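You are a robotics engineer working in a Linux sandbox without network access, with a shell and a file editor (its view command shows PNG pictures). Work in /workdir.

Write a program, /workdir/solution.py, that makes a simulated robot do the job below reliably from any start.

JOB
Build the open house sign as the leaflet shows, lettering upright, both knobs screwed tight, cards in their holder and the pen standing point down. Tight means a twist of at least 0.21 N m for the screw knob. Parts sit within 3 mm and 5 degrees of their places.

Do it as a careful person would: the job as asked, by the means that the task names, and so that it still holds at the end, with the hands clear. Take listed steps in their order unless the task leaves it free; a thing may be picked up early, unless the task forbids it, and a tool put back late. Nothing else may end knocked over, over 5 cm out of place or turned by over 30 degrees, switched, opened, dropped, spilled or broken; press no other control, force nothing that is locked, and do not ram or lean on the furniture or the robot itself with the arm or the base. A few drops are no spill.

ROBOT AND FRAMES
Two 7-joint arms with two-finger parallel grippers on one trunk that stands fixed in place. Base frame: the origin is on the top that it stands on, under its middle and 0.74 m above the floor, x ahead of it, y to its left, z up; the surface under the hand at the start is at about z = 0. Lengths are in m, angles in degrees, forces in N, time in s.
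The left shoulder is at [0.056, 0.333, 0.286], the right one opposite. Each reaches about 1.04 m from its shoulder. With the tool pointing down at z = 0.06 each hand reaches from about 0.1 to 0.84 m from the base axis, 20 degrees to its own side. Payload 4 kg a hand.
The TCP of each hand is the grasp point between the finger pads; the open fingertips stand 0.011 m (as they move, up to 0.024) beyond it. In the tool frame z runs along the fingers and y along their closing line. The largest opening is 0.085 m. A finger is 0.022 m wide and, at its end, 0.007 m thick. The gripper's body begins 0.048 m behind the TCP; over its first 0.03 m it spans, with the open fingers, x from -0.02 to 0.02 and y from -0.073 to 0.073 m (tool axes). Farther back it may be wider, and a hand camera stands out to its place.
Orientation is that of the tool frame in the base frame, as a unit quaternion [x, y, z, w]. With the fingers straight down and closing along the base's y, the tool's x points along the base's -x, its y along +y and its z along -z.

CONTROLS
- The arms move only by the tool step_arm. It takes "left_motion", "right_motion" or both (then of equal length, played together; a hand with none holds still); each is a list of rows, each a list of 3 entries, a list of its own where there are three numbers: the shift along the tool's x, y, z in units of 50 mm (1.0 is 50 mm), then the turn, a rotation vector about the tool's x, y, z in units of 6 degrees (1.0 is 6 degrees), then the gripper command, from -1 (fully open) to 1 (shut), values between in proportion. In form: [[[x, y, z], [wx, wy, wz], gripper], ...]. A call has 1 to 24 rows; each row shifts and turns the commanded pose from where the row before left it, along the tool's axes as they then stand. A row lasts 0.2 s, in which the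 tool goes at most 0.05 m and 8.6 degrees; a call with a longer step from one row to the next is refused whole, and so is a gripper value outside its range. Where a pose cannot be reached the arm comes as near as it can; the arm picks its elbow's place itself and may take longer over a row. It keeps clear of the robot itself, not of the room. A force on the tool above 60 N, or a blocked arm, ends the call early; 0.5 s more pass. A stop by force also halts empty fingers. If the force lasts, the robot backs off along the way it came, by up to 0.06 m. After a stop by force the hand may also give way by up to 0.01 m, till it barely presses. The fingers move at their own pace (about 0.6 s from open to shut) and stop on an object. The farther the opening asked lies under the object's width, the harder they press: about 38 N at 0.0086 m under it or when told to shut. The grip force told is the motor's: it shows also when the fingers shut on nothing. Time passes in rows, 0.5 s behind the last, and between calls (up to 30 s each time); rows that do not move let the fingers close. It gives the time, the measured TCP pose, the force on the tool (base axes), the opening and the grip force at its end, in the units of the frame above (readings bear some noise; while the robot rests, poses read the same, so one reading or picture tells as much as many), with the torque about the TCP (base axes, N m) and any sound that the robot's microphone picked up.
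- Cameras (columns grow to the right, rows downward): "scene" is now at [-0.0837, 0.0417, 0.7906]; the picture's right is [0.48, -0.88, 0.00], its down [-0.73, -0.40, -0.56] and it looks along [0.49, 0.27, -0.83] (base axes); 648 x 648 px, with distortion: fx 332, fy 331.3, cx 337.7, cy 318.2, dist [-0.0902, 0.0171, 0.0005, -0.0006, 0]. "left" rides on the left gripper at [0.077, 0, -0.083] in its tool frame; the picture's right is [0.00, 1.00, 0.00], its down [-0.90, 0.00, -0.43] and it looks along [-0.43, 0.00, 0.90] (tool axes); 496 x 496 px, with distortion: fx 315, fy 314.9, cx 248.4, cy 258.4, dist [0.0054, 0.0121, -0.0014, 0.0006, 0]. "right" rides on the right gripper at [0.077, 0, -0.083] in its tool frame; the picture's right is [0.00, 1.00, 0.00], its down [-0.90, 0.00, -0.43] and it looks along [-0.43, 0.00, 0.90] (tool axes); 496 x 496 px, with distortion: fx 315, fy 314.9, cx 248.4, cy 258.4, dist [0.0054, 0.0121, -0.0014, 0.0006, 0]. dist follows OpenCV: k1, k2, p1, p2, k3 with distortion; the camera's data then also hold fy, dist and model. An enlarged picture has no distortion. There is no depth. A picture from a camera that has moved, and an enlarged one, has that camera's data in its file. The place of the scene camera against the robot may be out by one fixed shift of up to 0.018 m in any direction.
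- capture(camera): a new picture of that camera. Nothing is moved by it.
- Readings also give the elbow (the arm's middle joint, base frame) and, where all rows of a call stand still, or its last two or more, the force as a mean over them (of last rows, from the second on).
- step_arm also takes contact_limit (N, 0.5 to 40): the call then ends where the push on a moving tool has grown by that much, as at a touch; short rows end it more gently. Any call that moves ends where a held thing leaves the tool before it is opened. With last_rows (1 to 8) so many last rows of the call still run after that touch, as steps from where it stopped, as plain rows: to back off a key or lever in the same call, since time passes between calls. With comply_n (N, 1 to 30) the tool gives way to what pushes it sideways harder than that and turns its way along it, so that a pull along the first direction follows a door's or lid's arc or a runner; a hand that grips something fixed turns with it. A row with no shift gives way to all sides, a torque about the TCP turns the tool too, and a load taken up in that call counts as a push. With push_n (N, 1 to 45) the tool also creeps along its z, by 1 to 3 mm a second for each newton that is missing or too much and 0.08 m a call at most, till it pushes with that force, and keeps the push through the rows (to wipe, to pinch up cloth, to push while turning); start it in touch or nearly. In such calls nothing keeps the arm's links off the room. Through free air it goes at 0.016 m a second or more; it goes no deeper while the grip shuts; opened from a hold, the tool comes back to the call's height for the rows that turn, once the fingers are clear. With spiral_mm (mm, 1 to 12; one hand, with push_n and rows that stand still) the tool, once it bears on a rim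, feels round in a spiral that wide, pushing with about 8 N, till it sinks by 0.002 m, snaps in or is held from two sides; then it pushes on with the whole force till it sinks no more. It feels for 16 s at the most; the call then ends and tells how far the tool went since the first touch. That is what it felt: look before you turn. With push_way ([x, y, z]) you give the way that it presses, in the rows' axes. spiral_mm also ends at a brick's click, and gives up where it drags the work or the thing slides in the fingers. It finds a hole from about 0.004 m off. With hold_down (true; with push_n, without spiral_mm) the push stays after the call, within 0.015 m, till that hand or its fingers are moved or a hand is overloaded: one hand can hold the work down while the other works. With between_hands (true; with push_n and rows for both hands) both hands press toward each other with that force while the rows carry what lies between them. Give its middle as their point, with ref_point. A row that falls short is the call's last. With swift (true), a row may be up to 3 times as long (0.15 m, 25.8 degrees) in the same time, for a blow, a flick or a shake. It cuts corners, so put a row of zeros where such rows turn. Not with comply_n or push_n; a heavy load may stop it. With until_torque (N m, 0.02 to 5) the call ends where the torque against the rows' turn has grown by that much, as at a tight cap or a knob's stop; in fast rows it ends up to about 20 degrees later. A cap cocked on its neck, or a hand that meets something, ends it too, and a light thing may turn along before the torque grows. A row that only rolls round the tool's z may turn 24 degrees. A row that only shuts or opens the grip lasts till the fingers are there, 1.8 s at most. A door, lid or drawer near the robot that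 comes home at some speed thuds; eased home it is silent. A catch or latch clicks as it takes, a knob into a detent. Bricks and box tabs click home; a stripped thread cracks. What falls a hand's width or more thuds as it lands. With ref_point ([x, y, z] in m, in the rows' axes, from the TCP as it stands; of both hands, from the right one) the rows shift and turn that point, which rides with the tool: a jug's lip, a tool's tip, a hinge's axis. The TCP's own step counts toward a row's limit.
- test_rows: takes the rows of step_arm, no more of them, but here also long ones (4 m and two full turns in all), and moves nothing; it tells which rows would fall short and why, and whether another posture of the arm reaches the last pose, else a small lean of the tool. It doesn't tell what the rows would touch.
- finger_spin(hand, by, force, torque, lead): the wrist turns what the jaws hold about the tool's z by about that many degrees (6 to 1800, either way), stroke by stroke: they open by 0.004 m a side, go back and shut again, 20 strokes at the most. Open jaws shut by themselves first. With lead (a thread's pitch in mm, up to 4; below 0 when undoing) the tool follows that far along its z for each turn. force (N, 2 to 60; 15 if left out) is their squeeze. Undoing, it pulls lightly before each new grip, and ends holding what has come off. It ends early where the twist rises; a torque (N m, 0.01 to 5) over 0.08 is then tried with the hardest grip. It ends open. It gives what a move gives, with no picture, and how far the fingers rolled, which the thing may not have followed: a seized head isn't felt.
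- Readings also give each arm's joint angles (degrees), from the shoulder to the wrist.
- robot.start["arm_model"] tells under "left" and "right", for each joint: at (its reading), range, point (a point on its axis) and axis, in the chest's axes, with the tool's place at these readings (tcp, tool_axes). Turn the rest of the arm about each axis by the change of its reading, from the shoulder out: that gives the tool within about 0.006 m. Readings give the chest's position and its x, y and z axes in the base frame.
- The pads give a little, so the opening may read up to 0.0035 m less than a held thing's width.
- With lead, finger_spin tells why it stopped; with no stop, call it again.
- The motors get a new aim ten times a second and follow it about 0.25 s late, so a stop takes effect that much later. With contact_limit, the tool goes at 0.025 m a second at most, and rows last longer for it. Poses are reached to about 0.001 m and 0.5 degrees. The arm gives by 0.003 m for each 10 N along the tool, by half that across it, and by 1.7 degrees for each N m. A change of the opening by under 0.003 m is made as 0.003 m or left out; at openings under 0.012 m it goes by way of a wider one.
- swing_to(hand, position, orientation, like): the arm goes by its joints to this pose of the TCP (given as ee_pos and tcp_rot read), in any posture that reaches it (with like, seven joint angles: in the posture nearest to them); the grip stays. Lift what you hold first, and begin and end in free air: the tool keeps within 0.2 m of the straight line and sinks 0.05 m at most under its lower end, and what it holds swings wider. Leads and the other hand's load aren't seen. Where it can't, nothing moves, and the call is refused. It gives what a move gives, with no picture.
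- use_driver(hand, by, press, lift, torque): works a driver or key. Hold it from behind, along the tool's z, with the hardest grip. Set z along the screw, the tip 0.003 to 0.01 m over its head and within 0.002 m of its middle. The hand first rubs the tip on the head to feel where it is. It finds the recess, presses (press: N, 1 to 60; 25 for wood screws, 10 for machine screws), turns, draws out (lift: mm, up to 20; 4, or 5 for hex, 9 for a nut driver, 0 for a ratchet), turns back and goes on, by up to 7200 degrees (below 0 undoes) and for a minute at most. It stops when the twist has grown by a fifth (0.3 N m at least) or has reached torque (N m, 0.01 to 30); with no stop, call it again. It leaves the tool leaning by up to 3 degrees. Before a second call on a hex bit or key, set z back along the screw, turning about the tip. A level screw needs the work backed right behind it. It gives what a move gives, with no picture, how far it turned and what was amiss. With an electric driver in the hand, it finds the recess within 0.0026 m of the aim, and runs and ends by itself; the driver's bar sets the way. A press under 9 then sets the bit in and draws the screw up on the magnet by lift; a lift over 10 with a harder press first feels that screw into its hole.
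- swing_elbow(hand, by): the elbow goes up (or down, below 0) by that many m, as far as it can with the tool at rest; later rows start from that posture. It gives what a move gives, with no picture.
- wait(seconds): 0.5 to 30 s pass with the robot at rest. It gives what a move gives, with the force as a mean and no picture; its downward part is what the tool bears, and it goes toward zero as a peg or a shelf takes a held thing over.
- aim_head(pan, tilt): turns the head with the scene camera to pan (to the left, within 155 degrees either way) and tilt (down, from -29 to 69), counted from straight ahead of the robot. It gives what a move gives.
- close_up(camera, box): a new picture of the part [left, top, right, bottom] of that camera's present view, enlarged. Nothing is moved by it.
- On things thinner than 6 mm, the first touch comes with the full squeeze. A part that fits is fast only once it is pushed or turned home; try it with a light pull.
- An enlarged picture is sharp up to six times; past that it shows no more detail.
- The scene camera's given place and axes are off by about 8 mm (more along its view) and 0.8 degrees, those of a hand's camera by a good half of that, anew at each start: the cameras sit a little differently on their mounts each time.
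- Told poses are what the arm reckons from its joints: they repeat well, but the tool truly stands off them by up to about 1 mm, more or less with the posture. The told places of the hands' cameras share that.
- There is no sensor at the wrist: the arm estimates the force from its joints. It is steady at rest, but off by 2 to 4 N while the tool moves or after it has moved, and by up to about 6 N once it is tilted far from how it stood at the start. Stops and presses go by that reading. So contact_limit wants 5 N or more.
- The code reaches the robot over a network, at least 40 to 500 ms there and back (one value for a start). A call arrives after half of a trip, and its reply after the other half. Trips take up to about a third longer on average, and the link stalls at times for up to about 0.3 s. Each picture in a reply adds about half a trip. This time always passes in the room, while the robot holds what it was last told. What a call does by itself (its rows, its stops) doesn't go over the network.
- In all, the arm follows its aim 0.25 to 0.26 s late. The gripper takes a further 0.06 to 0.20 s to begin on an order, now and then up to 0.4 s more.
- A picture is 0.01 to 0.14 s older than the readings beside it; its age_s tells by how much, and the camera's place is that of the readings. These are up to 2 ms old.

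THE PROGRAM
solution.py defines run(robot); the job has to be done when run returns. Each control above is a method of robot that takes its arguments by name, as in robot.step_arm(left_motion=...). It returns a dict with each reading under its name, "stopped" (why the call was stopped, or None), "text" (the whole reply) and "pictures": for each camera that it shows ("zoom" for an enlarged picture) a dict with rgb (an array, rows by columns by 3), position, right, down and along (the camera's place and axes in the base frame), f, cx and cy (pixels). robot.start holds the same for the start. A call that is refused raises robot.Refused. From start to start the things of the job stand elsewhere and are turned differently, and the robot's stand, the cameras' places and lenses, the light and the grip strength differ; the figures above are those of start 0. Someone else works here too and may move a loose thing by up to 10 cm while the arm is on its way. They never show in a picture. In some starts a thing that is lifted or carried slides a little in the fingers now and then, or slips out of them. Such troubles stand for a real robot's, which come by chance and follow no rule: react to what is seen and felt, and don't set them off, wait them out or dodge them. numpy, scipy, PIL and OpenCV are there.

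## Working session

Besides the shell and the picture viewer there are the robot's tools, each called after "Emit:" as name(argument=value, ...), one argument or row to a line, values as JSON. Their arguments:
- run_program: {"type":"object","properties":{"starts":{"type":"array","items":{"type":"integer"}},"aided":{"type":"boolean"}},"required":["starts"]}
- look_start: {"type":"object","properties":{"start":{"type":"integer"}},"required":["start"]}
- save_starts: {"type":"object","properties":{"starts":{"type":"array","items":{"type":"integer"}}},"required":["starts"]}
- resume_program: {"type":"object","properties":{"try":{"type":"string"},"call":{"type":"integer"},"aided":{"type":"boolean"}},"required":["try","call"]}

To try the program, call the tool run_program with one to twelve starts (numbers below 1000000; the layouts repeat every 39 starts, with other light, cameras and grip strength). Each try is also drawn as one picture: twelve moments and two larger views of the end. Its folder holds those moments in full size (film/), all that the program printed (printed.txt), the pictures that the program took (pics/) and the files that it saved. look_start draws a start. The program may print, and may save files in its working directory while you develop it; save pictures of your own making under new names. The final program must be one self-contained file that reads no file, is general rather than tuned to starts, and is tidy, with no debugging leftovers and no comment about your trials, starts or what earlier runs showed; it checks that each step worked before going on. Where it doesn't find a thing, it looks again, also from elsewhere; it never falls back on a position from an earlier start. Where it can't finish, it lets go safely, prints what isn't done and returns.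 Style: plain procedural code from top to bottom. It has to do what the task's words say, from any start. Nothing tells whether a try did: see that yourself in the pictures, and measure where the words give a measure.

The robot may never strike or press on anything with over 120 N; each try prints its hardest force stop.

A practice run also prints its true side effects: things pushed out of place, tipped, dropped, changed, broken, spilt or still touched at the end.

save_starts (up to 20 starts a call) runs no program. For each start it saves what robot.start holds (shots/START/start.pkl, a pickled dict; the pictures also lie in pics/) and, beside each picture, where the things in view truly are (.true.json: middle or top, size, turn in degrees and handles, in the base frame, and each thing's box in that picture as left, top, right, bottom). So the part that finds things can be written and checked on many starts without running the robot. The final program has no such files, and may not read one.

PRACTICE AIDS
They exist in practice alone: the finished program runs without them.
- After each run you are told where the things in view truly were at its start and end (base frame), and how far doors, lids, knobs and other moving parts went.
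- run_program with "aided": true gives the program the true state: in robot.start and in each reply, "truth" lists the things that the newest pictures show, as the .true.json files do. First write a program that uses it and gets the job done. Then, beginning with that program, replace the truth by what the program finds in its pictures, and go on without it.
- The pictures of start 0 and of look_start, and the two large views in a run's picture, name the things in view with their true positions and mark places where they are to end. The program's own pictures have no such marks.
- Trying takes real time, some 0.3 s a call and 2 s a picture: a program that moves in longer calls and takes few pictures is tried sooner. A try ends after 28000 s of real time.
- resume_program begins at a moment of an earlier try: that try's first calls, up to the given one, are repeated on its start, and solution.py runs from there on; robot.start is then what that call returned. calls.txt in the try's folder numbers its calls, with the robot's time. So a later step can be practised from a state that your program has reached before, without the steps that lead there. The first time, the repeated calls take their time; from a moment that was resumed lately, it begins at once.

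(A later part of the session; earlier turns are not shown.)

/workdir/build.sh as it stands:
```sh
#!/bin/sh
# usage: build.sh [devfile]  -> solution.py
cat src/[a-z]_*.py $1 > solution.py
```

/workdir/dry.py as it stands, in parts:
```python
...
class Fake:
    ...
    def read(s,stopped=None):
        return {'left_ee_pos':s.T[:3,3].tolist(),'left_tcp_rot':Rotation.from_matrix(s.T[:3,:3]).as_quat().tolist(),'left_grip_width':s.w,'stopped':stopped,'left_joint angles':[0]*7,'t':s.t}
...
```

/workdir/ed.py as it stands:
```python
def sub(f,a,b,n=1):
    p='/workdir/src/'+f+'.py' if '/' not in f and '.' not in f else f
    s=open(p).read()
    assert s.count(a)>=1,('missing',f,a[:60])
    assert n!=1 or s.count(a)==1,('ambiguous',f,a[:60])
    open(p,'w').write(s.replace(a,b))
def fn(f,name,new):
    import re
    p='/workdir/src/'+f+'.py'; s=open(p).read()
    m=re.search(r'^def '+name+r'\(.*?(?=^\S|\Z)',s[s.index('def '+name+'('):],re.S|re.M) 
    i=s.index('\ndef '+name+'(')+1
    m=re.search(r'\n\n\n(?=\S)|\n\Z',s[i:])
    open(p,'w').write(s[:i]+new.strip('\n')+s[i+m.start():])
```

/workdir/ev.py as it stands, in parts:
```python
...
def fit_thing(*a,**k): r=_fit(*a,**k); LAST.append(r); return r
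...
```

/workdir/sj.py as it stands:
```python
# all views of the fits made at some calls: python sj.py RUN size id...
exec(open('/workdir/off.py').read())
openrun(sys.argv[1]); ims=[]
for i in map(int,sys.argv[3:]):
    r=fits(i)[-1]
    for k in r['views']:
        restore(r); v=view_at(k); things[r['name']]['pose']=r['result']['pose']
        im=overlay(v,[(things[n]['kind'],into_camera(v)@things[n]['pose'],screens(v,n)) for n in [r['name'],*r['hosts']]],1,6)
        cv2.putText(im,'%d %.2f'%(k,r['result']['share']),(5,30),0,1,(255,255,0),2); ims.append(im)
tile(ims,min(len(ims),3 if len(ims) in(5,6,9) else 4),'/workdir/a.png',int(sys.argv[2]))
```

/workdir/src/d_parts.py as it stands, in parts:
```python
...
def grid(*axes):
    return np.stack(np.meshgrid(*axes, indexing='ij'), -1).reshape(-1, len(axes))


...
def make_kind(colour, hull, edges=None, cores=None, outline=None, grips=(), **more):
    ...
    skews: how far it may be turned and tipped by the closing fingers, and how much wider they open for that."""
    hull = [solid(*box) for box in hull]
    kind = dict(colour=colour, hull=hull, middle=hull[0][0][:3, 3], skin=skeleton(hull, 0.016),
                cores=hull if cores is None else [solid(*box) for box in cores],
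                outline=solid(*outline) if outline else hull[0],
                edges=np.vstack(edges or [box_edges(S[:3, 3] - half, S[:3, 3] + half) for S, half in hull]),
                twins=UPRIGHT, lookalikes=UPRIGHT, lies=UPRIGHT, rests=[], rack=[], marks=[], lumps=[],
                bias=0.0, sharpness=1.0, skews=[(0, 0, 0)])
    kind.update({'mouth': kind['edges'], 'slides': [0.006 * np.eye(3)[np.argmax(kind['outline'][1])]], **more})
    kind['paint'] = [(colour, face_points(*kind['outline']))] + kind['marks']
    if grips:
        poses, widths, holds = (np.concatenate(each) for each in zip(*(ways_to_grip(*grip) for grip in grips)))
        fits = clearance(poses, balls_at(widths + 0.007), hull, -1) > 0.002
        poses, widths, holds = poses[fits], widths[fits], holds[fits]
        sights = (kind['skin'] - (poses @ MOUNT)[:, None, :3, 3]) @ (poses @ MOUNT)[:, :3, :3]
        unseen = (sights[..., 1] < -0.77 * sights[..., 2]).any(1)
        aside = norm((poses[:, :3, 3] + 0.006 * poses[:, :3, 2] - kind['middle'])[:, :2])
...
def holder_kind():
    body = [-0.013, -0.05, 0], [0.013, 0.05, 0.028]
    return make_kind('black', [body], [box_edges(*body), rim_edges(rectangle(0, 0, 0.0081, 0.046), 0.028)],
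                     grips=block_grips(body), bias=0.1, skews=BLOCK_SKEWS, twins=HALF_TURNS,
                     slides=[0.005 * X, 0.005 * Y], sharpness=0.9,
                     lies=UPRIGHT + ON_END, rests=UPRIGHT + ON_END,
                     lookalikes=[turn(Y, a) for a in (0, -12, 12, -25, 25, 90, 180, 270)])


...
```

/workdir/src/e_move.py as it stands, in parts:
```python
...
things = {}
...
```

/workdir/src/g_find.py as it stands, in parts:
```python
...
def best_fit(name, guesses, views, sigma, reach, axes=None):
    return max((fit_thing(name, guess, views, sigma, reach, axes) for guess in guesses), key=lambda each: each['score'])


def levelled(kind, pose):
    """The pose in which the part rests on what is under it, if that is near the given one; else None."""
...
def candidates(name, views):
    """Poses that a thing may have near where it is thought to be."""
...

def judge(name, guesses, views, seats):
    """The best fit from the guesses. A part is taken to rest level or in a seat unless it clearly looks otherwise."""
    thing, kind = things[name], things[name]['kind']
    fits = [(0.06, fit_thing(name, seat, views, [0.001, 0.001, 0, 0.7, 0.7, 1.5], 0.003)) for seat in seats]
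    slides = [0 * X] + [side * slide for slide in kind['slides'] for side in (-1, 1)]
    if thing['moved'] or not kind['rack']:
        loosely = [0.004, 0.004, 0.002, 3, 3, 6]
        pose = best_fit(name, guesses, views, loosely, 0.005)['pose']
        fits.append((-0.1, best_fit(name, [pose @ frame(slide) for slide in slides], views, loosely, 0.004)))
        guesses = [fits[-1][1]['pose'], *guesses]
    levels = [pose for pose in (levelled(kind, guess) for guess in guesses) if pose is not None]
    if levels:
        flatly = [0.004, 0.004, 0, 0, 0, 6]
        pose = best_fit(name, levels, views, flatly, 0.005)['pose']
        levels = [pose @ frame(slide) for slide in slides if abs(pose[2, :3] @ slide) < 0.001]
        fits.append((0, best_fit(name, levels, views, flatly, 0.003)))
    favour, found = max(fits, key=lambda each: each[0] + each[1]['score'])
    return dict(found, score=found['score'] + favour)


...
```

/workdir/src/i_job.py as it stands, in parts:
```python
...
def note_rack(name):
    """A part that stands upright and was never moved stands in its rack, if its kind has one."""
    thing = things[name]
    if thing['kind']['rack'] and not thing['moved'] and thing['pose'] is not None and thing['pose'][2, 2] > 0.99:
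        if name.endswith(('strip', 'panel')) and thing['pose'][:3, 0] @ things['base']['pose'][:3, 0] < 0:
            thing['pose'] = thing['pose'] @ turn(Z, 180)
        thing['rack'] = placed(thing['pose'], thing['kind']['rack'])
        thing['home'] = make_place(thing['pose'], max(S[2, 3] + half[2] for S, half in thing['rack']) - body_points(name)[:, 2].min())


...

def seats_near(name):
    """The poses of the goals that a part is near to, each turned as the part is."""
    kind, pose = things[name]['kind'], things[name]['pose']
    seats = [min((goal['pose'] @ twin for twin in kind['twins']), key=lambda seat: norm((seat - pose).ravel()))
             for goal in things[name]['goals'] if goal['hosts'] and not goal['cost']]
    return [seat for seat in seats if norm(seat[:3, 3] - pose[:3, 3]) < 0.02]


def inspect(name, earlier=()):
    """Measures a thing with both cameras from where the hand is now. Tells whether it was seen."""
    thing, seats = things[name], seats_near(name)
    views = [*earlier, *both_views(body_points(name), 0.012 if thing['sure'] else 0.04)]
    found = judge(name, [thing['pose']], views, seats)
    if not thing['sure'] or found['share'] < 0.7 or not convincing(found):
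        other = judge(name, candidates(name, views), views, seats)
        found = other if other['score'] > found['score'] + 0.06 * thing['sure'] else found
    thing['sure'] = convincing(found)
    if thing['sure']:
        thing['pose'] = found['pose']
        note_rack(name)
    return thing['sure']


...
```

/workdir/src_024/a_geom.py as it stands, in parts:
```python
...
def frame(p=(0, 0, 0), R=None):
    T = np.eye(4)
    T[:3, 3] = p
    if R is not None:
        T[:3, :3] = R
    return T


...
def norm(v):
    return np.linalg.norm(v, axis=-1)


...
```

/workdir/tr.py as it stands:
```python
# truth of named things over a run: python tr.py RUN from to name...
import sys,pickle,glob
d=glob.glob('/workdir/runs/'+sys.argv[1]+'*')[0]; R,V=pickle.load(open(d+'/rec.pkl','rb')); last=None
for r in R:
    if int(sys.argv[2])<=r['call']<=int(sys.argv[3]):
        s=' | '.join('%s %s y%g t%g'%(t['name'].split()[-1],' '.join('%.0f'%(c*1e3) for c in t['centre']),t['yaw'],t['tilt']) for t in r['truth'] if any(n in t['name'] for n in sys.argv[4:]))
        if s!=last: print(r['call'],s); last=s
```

```bash
cd /workdir && python - <<'E'
exec(open('/workdir/ed.py').read())
sub('d_parts',"""    kind.update({'mouth': kind['edges'], 'slides': [0.006 * np.eye(3)[np.argmax(kind['outline'][1])]], **more})""",
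"""    half = kind['outline'][1]
    slides = np.outer(np.arange(0.004, max(0.45 * half.max(), 0.007), 0.004), np.eye(3)[np.argmax(half)])
    kind.update({'mouth': kind['edges'], 'slides': [0 * X, *slides, *-slides], **more})""")
sub('d_parts',"slides=[0.005 * X, 0.005 * Y], sharpness=0.9,","slides=grid([0, -0.005, 0.005], [0, -0.005, 0.005], [0]), sharpness=0.9,")
fn('g_find','judge','''
def judge(name, guesses, views):
    """The best fit from the guesses. A part is taken to rest level or in a seat unless it clearly looks otherwise."""
    thing, kind, fits = things[name], things[name]['kind'], []
    if thing['moved'] or not kind['rack']:
        loosely = [0.004, 0.004, 0.002, 3, 3, 6]
        pose = best_fit(name, guesses, views, loosely, 0.005)['pose']
        fits.append((-0.1, best_fit(name, [pose @ frame(slide) for slide in kind['slides']], views, loosely, 0.004)))
        guesses = [fits[-1][1]['pose'], *guesses]
    levels = [pose for pose in (levelled(kind, guess) for guess in guesses) if pose is not None]
    if levels:
        flatly = [0.004, 0.004, 0, 0, 0, 6]
        pose = best_fit(name, levels, views, flatly, 0.005)['pose']
        levels = [pose @ frame(slide) for slide in kind['slides'] if abs(pose[2, :3] @ slide) < 0.0005]
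        fits.append((0, best_fit(name, levels, views, flatly, 0.003)))
    for seat in seats_near(name, [thing['pose']] + [found['pose'] for _, found in fits]):
        fits.append((0.06, fit_thing(name, seat, views, [0.001, 0.001, 0, 0.7, 0.7, 1.5], 0.003)))
    favour, found = max(fits, key=lambda each: each[0] + each[1]['score'])
    return dict(found, score=found['score'] + favour)
''')
s=open('src/i_job.py').read(); i=s.index('def seats_near'); j=s.index('def inspect'); open('src/i_job.py','w').write(s[:i]+s[j:])
sub('g_find','def judge(','''def seats_near(name, poses):
    """The poses of the goals that lie near one of the given poses, each turned as that is."""
    kind, seats = things[name]['kind'], []
    for goal in things[name]['goals']:
        pose = min(poses, key=lambda pose: norm((pose - goal['pose'])[:3, 3]))
        if goal['hosts'] and not goal['cost'] and norm((pose - goal['pose'])[:3, 3]) < 0.02:
            seats.append(min((goal['pose'] @ twin for twin in kind['twins']), key=lambda seat: np.abs(seat - pose).sum()))
    return seats


def judge(''')
sub('i_job',"thing, seats = things[name], seats_near(name)\n    views = [*earlier","thing = things[name]\n    views = [*earlier")
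sub('i_job',"judge(name, [thing['pose']], views, seats)","judge(name, [thing['pose']], views)")
sub('i_job',"judge(name, candidates(name, views), views, seats)","judge(name, candidates(name, views), views)")
E
./lg 024_start66 565 640; ./lg 024_start67 640 720 | grep -v 'load moved\|stop:'; ./lg 024_start0 520 600
```

```text
565 1093.9 spin: 900.0 [0.2793, 0.2934, 0.2237] [-0.03, -0.05, -0.04]
566 1165.2 stop: finger_spin the twist at the wrist rose to the torque asked for F [0.3, 1.4, -1.6] w 0.0444
566 1165.2 spin: 450.0 [0.2804, 0.2925, 0.2218] [-0.16, 0.09, -0.02]
567 1216.8 stop: finger_spin the twist at the wrist rose to the torque asked for F [1.0, 0.5, -1.4] w 0.0444
567 1216.8 spin: 2.0 [0.2805, 0.2923, 0.2218] [-0.13, 0.16, -0.07]
571 1230.9 fit second knob pic 570 n 3 sh 0.84 p 0.96 (0.2794 0.2925 0.2098 y10.9 t0.4) err[-0.6 -0.5 -1.2] T[y157 t0] 
571 1230.9 in place second knob [ 0.3 0.6 0. -0. -0. -75. ]
571 1230.9 === bring holder
571 1230.9 plan holder cost 9.4 tool (0.088 0.152 0.037 lean 37 cam 9) grasp [ 0. 48. 37.] to [0.215, 0.43, 0.027] t2 4.9s
576 1243.6 fit holder pic 576 n 1 sh 0.70 p 0.84 (0.0405 0.1441 0.0140 y-126.4 t0.0) err[-1.5 0.1 0. ] T[y54 t0] 
576 1243.6 plan holder cost 5.0 tool (0.088 0.151 0.037 lean 37 cam 9) grasp [ 0. 48. 37.] to [0.215, 0.43, 0.027] t2 0.2s
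580 1249.4 grip 0.000 -> 0.0000 21.2
581 1250.9 grip 0.071 -> 0.0700 0.0
581 1250.9 TROUBLE in take : the holder is not rightly between the fingers
583 1254.4 PRINT the holder is not rightly between the fingers; trying again
595 1271.4 fit holder pic 588 n 5 sh 0.53 p 0.74 (0.0221 0.1149 0.0140 y-125.5 t0.0) err[-1.9 0.9 -0. ] T[y54 t0] 
595 1271.4 NOT IN PLACE holder [-192.1 -315.6 -31.7 -7.5 2.2 144.3]
595 1271.4 plan holder cost 27.2 tool (0.021 0.117 0.032 lean 53 cam 2) grasp [ 0. 0. 37.] to [0.378, 0.238, 0.058] t90 5.0s
600 1291.0 fit holder pic 600 n 1 sh 0.33 p 0.87 (0.0209 0.1147 0.0092 y-125.6 t5.9) err[-3.1 0.7 -4.8] T[y54 t0] 
603 1292.4 fit holder pic 602 n 5 sh 0.82 p 0.83 (0.0227 0.1140 0.0140 y-125.7 t0.0) err[-1.3 -0. 0. ] T[y54 t0] 
603 1292.4 plan holder cost 11.0 tool (0.070 0.122 0.037 lean 37 cam 9) grasp [ 0. 48. 37.] to [0.215, 0.43, 0.027] t2 0.2s
607 1305.0 fit holder pic 607 n 1 sh 0.73 p 0.84 (0.0222 0.1137 0.0140 y-125.5 t0.0) err[-1.8 -0.3 0. ] T[y54 t0] 
607 1305.0 plan holder cost 6.9 tool (0.070 0.122 0.037 lean 38 cam 10) grasp [ 0. 48. 37.] to [0.215, 0.43, 0.027] t2 0.2s
611 1311.1 grip 0.000 -> 0.0000 21.0
612 1312.6 grip 0.071 -> 0.0700 0.1
612 1312.6 TROUBLE in take : the holder is not rightly between the fingers
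614 1316.1 PRINT the holder is not rightly between the fingers; trying again
626 1338.7 fit holder pic 618 n 5 sh 0.86 p 0.77 (-0.0134 0.0789 0.0140 y-132.7 t0.0) err[-1.4 -0.1 0. ] T[y47 t0] 
626 1338.7 NOT IN PLACE holder [-227.6 -351. -27. 0. -0. 137.4]
626 1338.7 TROUBLE in plan_move : there is no way to grip the holder
627 1354.4 PRINT there is no way to grip the holder; trying again
638 1373.5 fit holder pic 631 n 5 sh 0.89 p 0.78 (-0.0130 0.0789 0.0140 y-132.7 t0.0) err[-1. -0.1 0. ] T[y47 t0] 
638 1373.5 NOT IN PLACE holder [-227.2 -351. -27. -0. -0. 137.4]
638 1373.5 TROUBLE in plan_move : there is no way to grip the holder
639 1386.3 PRINT Stopped: there is no way to grip the holder. Not in place: holder, cards, pen.
640 1394.8 END cpu 127 pics 151
640 1384.7 grip 0.000 -> 0.0300 31.6
646 1391.5 fit second knob pic 645 n 1 sh 0.76 p 0.88 (0.2793 0.2426 0.2499 y0.1 t0.5) err[-0.7 0.6 -0.1] T[y10 t0] amiss 0.39
650 1399.0 lowered short 9.2 feel [0. 4.5 0. ] off [ 1.63 -4.45] (0.281 0.238 0.240 lean 0 cam 15) F [-0.1, -0.5, -1.7]
654 1404.7 lowered short 8.8 feel [0. 0. 0.] off [-0.06 -0.13] (0.280 0.242 0.240 lean 1 cam 15) F [1.0, 0.1, -0.8]
658 1410.6 lowered short 7.5 feel [0. 0. 0.] off [-0.16 0.02] (0.279 0.243 0.239 lean 0 cam 15) F [0.7, -0.1, -0.5]
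660 1413.8 grip 0.039 -> 0.0388 0.0
662 1415.5 spin: 900.0 [0.2799, 0.2434, 0.2284] [0.09, 0.21, -0.04]
663 1479.7 spin: 890.0 [0.279, 0.2427, 0.2252] [-0.02, 0.02, -0.06]
664 1551.5 spin: 322.0 [0.2791, 0.2436, 0.2239] [0.09, 0.0, 0.03]
665 1591.7 spin: 1.0 [0.2792, 0.2434, 0.2241] [0.2, 0.12, 0.05]
669 1606.6 fit second knob pic 668 n 3 sh 0.78 p 0.93 (0.2792 0.2433 0.2103 y-19.6 t0.8) err[-0.8 0.3 0.3] T[y-3 t0] 
669 1606.6 in place second knob [ -0.4 0.3 0. -0.1 0. -105. ]
669 1606.6 === bring holder
669 1606.6 plan holder cost 9.9 tool (0.080 0.122 0.037 lean 37 cam 14) grasp [ 0. 48. 37.] to [0.215, 0.38, 0.027] t2 5.6s
674 1624.3 fit holder pic 674 n 1 sh 0.56 p 0.42 (0.0337 0.1102 0.0140 y-158.9 t0.0) err[-0.3 0.2 0. ] T[y21 t0] 
674 1624.3 plan holder cost 5.1 tool (0.080 0.122 0.037 lean 37 cam 14) grasp [ 0. 48. 37.] to [0.215, 0.38, 0.027] t2 0.1s
678 1631.5 grip 0.000 -> 0.0260 32.0
687 1647.1 fit holder pic 686 n 1 sh 0.82 p 0.67 (0.2139 0.3804 0.0557 y-90.1 t2.6) err[-0.1 0.4 -0.3] T[y89 t2] amiss 0.20
691 1654.2 lowered short 7.7 feel [0. 0. 0.] off [-0.14 0.28] (0.213 0.429 0.071 lean 38 cam 88) F [-0.6, 1.6, 0.5]
695 1656.7 fit holder pic 694 n 1 sh 0.85 p 0.65 (0.2139 0.3814 0.0553 y-90.2 t2.5) err[-0.1 0.4 0.3] T[y90 t2] amiss 0.21
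699 1663.7 lowered short 7.8 feel [0. 0. 0.] off [-0.1 0.04] (0.213 0.429 0.071 lean 38 cam 89) F [-0.2, 0.2, 1.7]
703 1666.2 fit holder pic 702 n 1 sh 0.86 p 0.66 (0.2143 0.3810 0.0556 y-89.8 t2.5) err[ 0.3 -0. -0.4] T[y90 t2] amiss 0.20
707 1673.3 lowered short 7.9 feel [1.2 0. 0. ] off [0.26 0.46] (0.213 0.430 0.071 lean 38 cam 89) F [0.4, 0.4, 1.0]
711 1675.8 fit holder pic 710 n 1 sh 0.87 p 0.65 (0.2144 0.3814 0.0555 y-89.8 t2.4) err[0.4 0.4 0.5] T[y90 t2] amiss 0.20
715 1683.2 lowered short 0.6 feel [-1.2 -0. -0. ] off [ 0.33 -0.78] (0.213 0.428 0.064 lean 38 cam 88) F [0.0, 0.3, 1.2]
716 1684.5 grip 0.035 -> 0.0352 0.0
720 1687.9 fit holder pic 719 n 5 sh 0.72 p 0.53 (0.2146 0.3803 0.0408 y-89.6 t0.1) err[-0.4 0.3 -0.2] T[y90 t0] 
720 1687.9 in place holder [ -0.1 0.5 0. -0. 0.1 -179.7]
720 1687.9 === bring cards
720 1687.9 plan cards cost 4.1 tool (0.445 0.127 0.063 lean 45 cam 75) grasp [ 0. 48. 55.] to [0.214, 0.381, 0.031] t0 0.4s
522 1175.9 fit holder pic 518 n 5 sh 0.50 p 0.47 (0.2145 0.4324 0.0480 y91.2 t0.0) err[ 0.5 -1.6 3. ] T[y-90 t4] 
522 1175.9 plan holder cost 7.8 tool (0.213 0.480 0.069 lean 42 cam 87) grasp [ 0. 48. 37.] to [0.215, 0.429, 0.027] t0 0.0s
527 1191.4 fit holder pic 527 n 1 sh 0.38 p 0.48 (0.2147 0.4335 0.0433 y90.6 t5.1) err[ 0.7 -0.5 -1.7] T[y-90 t4] 
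530 1192.7 fit holder pic 529 n 5 sh 0.51 p 0.46 (0.2127 0.4329 0.0480 y88.4 t0.0) err[-1.3 -1.1 3. ] T[y-90 t4] 
530 1192.7 plan holder cost 10.3 tool (0.214 0.479 0.071 lean 41 cam 90) grasp [ 0. 48. 37.] to [0.215, 0.429, 0.027] t0 0.0s
534 1202.5 grip 0.000 -> 0.0292 36.9
542 1208.3 fit holder pic 541 n 1 sh 0.38 p 0.82 (0.2145 0.4247 0.0353 y90.0 t24.6) err[ -2.5 -1.3 -23.7] T[y-88 t84] amiss 0.21
542 1208.3 load moved [ 0. -0. -0. 0. 0. 0.] host shift [0.4 0.3 0.1 0. 0. 0. ] w 0.0292
545 1214.8 stop: step_arm contact F [0.3, -0.2, 0.6] w 0.0292
546 1217.2 lowered short 4.4 feel [0. 0. 0.] off [-0.05 -0.17] (0.215 0.478 0.068 lean 45 cam 90) F [0.2, -0.5, 0.5]
550 1219.1 fit holder pic 549 n 1 sh 0.44 p 0.72 (0.2143 0.4446 0.0324 y90.0 t24.7) err[ -2.7 18.6 -26.6] T[y-88 t84] amiss 0.21
550 1219.1 load moved [ 4.7 -0.1 2.8 -0. 24.9 0.1] host shift [0.3 0.2 0.2 0. 0. 0. ] w 0.0292
550 1219.1 TROUBLE in put : the holder has slid too far in the fingers
552 1226.2 PRINT the holder has slid too far in the fingers; trying again
559 1238.1 fit holder pic 558 n 1 sh 0.43 p 0.50 (0.3844 0.2107 0.0741 y-90.0 t55.3) err[-2.6 -7.3 -7.9] T[y-86 t85] 
559 1238.1 load moved [ -7.4 0.1 3.5 0.1 -34.6 -0. ] host shift [0. 0. 0. 0. 0. 0.] w 0.0289
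562 1246.9 lowered short -3.2 feel [0. 0. 0.] off [-0.56 0.48] (0.385 0.226 0.114 lean 52 cam 90) F [0.2, 0.5, -0.2]
563 1248.1 grip 0.038 -> 0.0384 0.0
567 1250.7 fit holder pic 566 n 3 sh 0.81 p 0.37 (0.3890 0.2533 0.0580 y-1.2 t90.0) err[-1. -0.7 0. ] T[y178 t90] 
571 1264.9 fit base pic 570 n 1 sh 0.77 p 0.92 (0.2445 0.3895 0.0210 y90.0 t0.0) err[-0.5 -0.5 0. ] T[y-90 t0] 
571 1264.9 NOT IN PLACE holder [ 160.4 -175.9 31. 69.8 68.4 68.4]
571 1264.9 plan holder cost 17.7 tool (0.382 0.253 0.066 lean 15 cam -1) grasp [0. 8. 7.] to [0.378, 0.238, 0.058] t90 5.6s
575 1276.8 fit holder pic 575 n 1 sh 0.74 p 0.56 (0.3889 0.2536 0.0580 y-1.1 t90.0) err[-1.1 -0.4 0. ] T[y178 t90] 
575 1276.8 plan holder cost 13.5 tool (0.382 0.254 0.066 lean 15 cam -1) grasp [0. 8. 7.] to [0.378, 0.238, 0.058] t90 0.1s
579 1282.6 grip 0.000 -> 0.0316 36.4
580 1283.6 grip 0.039 -> 0.0394 0.0
580 1283.6 TROUBLE in take : the holder is not rightly between the fingers
582 1287.1 PRINT the holder is not rightly between the fingers; trying again
591 1296.2 fit holder pic 587 n 3 sh 0.78 p 0.60 (0.3888 0.2533 0.0580 y0.1 t90.0) err[-1.2 -0.7 0. ] T[y178 t90] 
591 1296.2 NOT IN PLACE holder [ 160.3 -176.3 31. 69.3 69.3 69.3]
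591 1296.2 plan holder cost 18.6 tool (0.382 0.253 0.074 lean 30 cam 0) grasp [ 0. 16. 7.] to [0.378, 0.238, 0.058] t90 5.7s
594 1313.1 fit holder pic 594 n 1 sh 0.60 p 0.52 (0.3893 0.2530 0.0580 y-0.0 t90.0) err[-0.7 -1. 0. ] T[y178 t90] 
594 1313.1 plan holder cost 14.2 tool (0.382 0.253 0.074 lean 30 cam -0) grasp [ 0. 16. 7.] to [0.378, 0.238, 0.058] t90 0.1s
598 1318.8 grip 0.000 -> 0.0279 37.1
```

```bash
cd /workdir && ./lg 024_start0 478 522; python tr.py 024_start0 495 600 holder; for r in runs/024_*; do echo $r $(awk '/=== bring/{n=$5 $6} /lowered/{printf "%s:%s ", substr(n,1,3) substr(n,length(n)-1), $5}' $r/log.txt); done; python sj.py 024_start0 450 510 529 541 549
```

```text
478 1091.7 fit holder pic 477 n 5 sh 0.55 p 0.52 (0.2194 0.4360 0.0480 y90.9 t0.0) err[5.4 2. 3. ] T[y-90 t4] 
478 1091.7 spot holder (0.2194 0.4360 0.0480 y90.9 t0.0) err[5.4 2. 3. ] T[y-90 t4] 0.7s
485 1101.0 fit holder pic 481 n 5 sh 0.50 p 0.46 (0.2146 0.4324 0.0480 y91.2 t0.0) err[ 0.6 -1.6 3. ] T[y-90 t4] 
495 1128.2 spot holder (0.2140 0.4375 0.0480 y90.9 t0.0) err[0. 3.5 3. ] T[y-90 t4] 1.8s
503 1140.0 fit holder pic 499 n 5 sh 0.53 p 0.46 (0.2143 0.4318 0.0480 y91.1 t0.0) err[ 0.3 -2.2 3. ] T[y-90 t4] 
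503 1140.0 NOT IN PLACE holder [-0.2 2.4 7. 0. 0. 1.1]
503 1140.0 plan holder cost 13.1 tool (0.213 0.480 0.071 lean 45 cam 91) grasp [ 0. 48. 37.] to [0.215, 0.429, 0.027] t0 0.1s
509 1157.0 fit holder pic 509 n 1 sh 0.43 p 0.45 (0.2148 0.4326 0.0480 y90.7 t0.0) err[ 0.8 -1.4 3. ] T[y-90 t4] 
512 1158.4 fit holder pic 511 n 5 sh 0.48 p 0.46 (0.2149 0.4329 0.0480 y90.6 t0.0) err[ 0.9 -1.1 3. ] T[y-90 t4] 
522 1175.9 fit holder pic 518 n 5 sh 0.50 p 0.47 (0.2145 0.4324 0.0480 y91.2 t0.0) err[ 0.5 -1.6 3. ] T[y-90 t4] 
522 1175.9 plan holder cost 7.8 tool (0.213 0.480 0.069 lean 42 cam 87) grasp [ 0. 48. 37.] to [0.215, 0.429, 0.027] t0 0.0s
495 holder 214 434 45 y-90 t4
542 holder 217 426 59 y-88 t84
559 holder 387 218 82 y-86 t85
567 holder 390 254 58 y178 t90
runs/024_start0 firob:0.3 firob:-0.4 secob:-0.5 first:-0.2 secst:-0.0 greip:1.1 redel:-1.3 bluip:0.7 raiil:0.1 firob:8.8 firob:7.4 secob:7.4 secob:5.9 holer:-3.5 holer:4.4 holer:-3.2 holer:0.5 holer:0.2 cards:0.7 penen:-0.5
runs/024_start40 firob:0.6 firob:0.1
runs/024_start41 firob:-0.6 secob:0.7 secob:0.0 first:-0.4 secst:-0.1 greip:-0.8 redel:-0.6 bluip:0.1 raiil:0.3 firob:9.4 firob:7.9 secob:9.1 secob:7.6 holer:0.7 cards:0.6 cards:0.2 penen:0.7
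runs/024_start51 firob:0.4 firob:-0.1 firob:0.1 first:0.3 secst:0.5 greip:-0.2 redel:0.8 bluip:0.6 raiil:0.2 firob:8.0 firob:6.5 secob:8.6 secob:8.8 secob:8.8 secob:7.1 holer:0.4
runs/024_start54 firob:-3.0 secob:0.4 secob:-0.6 first:0.4 secst:0.1
runs/024_start55 firob:1.1 firob:-1.6 firob:-3.1 secob:-0.2 secob:0.5 first:0.4 secst:0.2 greip:1.7 redel:-0.2 bluip:1.5 raiil:-0.0 firob:7.7 firob:5.9 secob:8.5 secob:7.1 holer:0.5 cards:0.4 penen:-0.1
runs/024_start59 firob:0.9 firob:-0.9 secob:-0.1 first:0.9 secst:0.2 greip:0.4 redel:137.0 redel:137.0
runs/024_start64 firob:0.9 firob:-0.0 secob:0.2 secob:-0.5 first:0.1 secst:0.4 greip:0.4 redel:0.0 bluip:0.6 raiil:0.2 firob:9.0 firob:7.6 secob:8.4 secob:6.6 holer:1.0 cards:1.2 penen:0.3
runs/024_start66 firob:0.9 firob:-0.1 secob:0.3 secob:-1.8 secob:-0.7 first:2.7 secst:0.4 greip:0.5 redel:0.0 bluip:1.0 raiil:-0.3 firob:9.6 firob:7.5 secob:8.4 secob:6.5
runs/024_start67 firob:-0.0 firob:-2.3 secob:-0.4 first:0.1 secst:0.4 redel:0.7 bluip:0.1 raiil:-0.2 firob:0.8 firob:0.3 firob:12.5 firob:3.1 firob:0.5 firob:0.1 firob:9.0 firob:7.6 secob:9.2 secob:8.8 secob:7.5 holer:7.7 holer:7.8 holer:7.9 holer:0.6 cards:0.8 penen:0.1
runs/024_start7
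runs/024_start72 firob:-2.5 secob:0.0 secob:-1.0 first:0.1 secst:0.3 greip:-0.6 redel:0.2 bluip:-0.7 raiil:-0.4 firob:7.9 firob:6.4 secob:9.0 secob:7.4 holer:0.9 cards:0.8 cards:0.5 penen:1.0Traceback (most recent call last):
  File "/workdir/sj.py", line 5, in <module>
    r=fits(i)[-1]
      ~~~~~~~^^^^
IndexError: list index out of range
```

View /workdir/a.png

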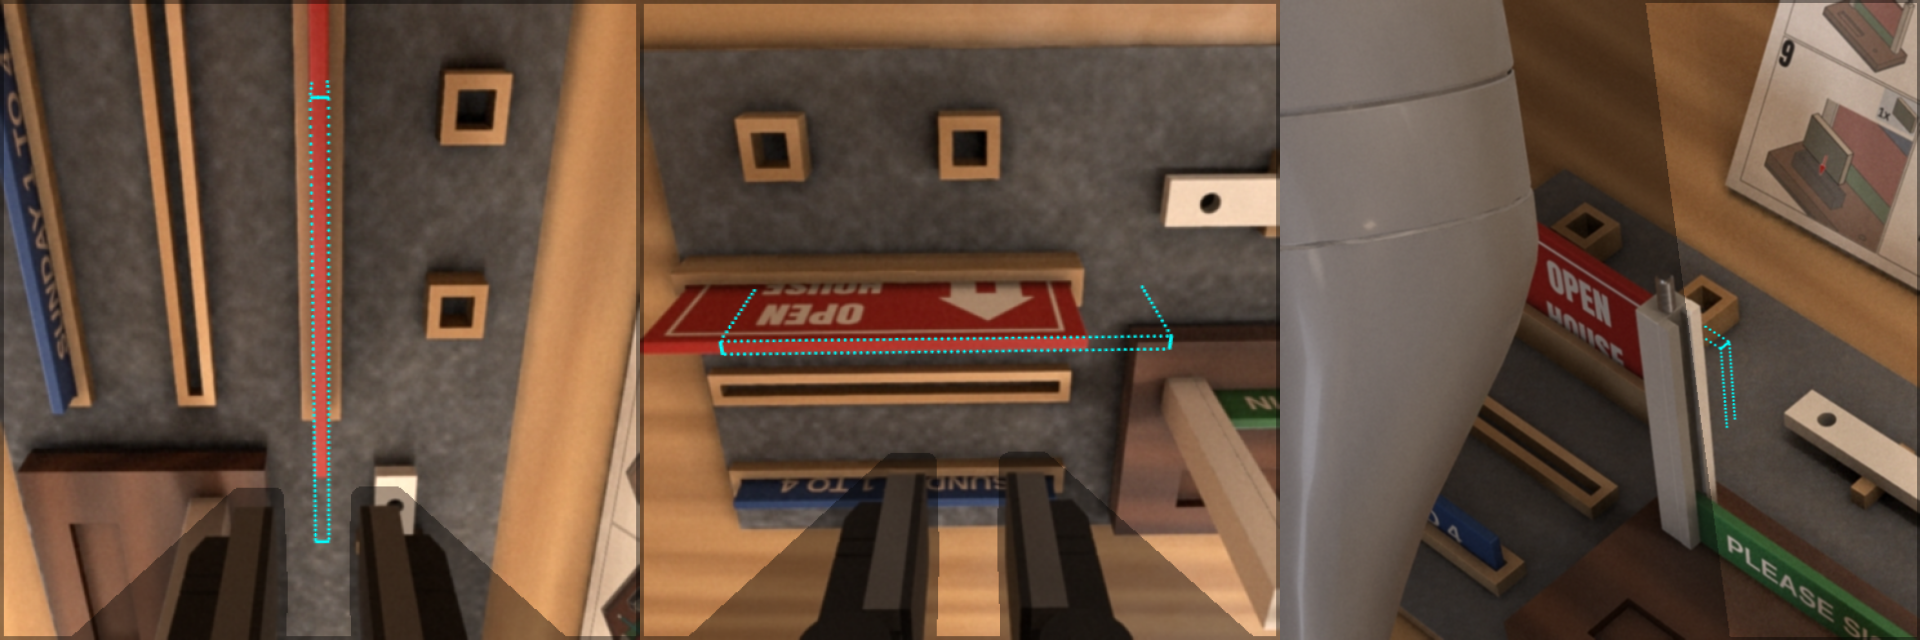

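```bash
cd /workdir && ./build.sh dev.py && wc -l src/*.py && python -c "import ast;ast.parse(open('solution.py').read())"
```

```text
  142 src/a_geom.py
  118 src/b_fit.py
  105 src/c_arm.py
  202 src/d_parts.py
  169 src/e_move.py
  133 src/f_see.py
  339 src/g_find.py
  147 src/h_plan.py
  543 src/i_job.py
 1898 total
```

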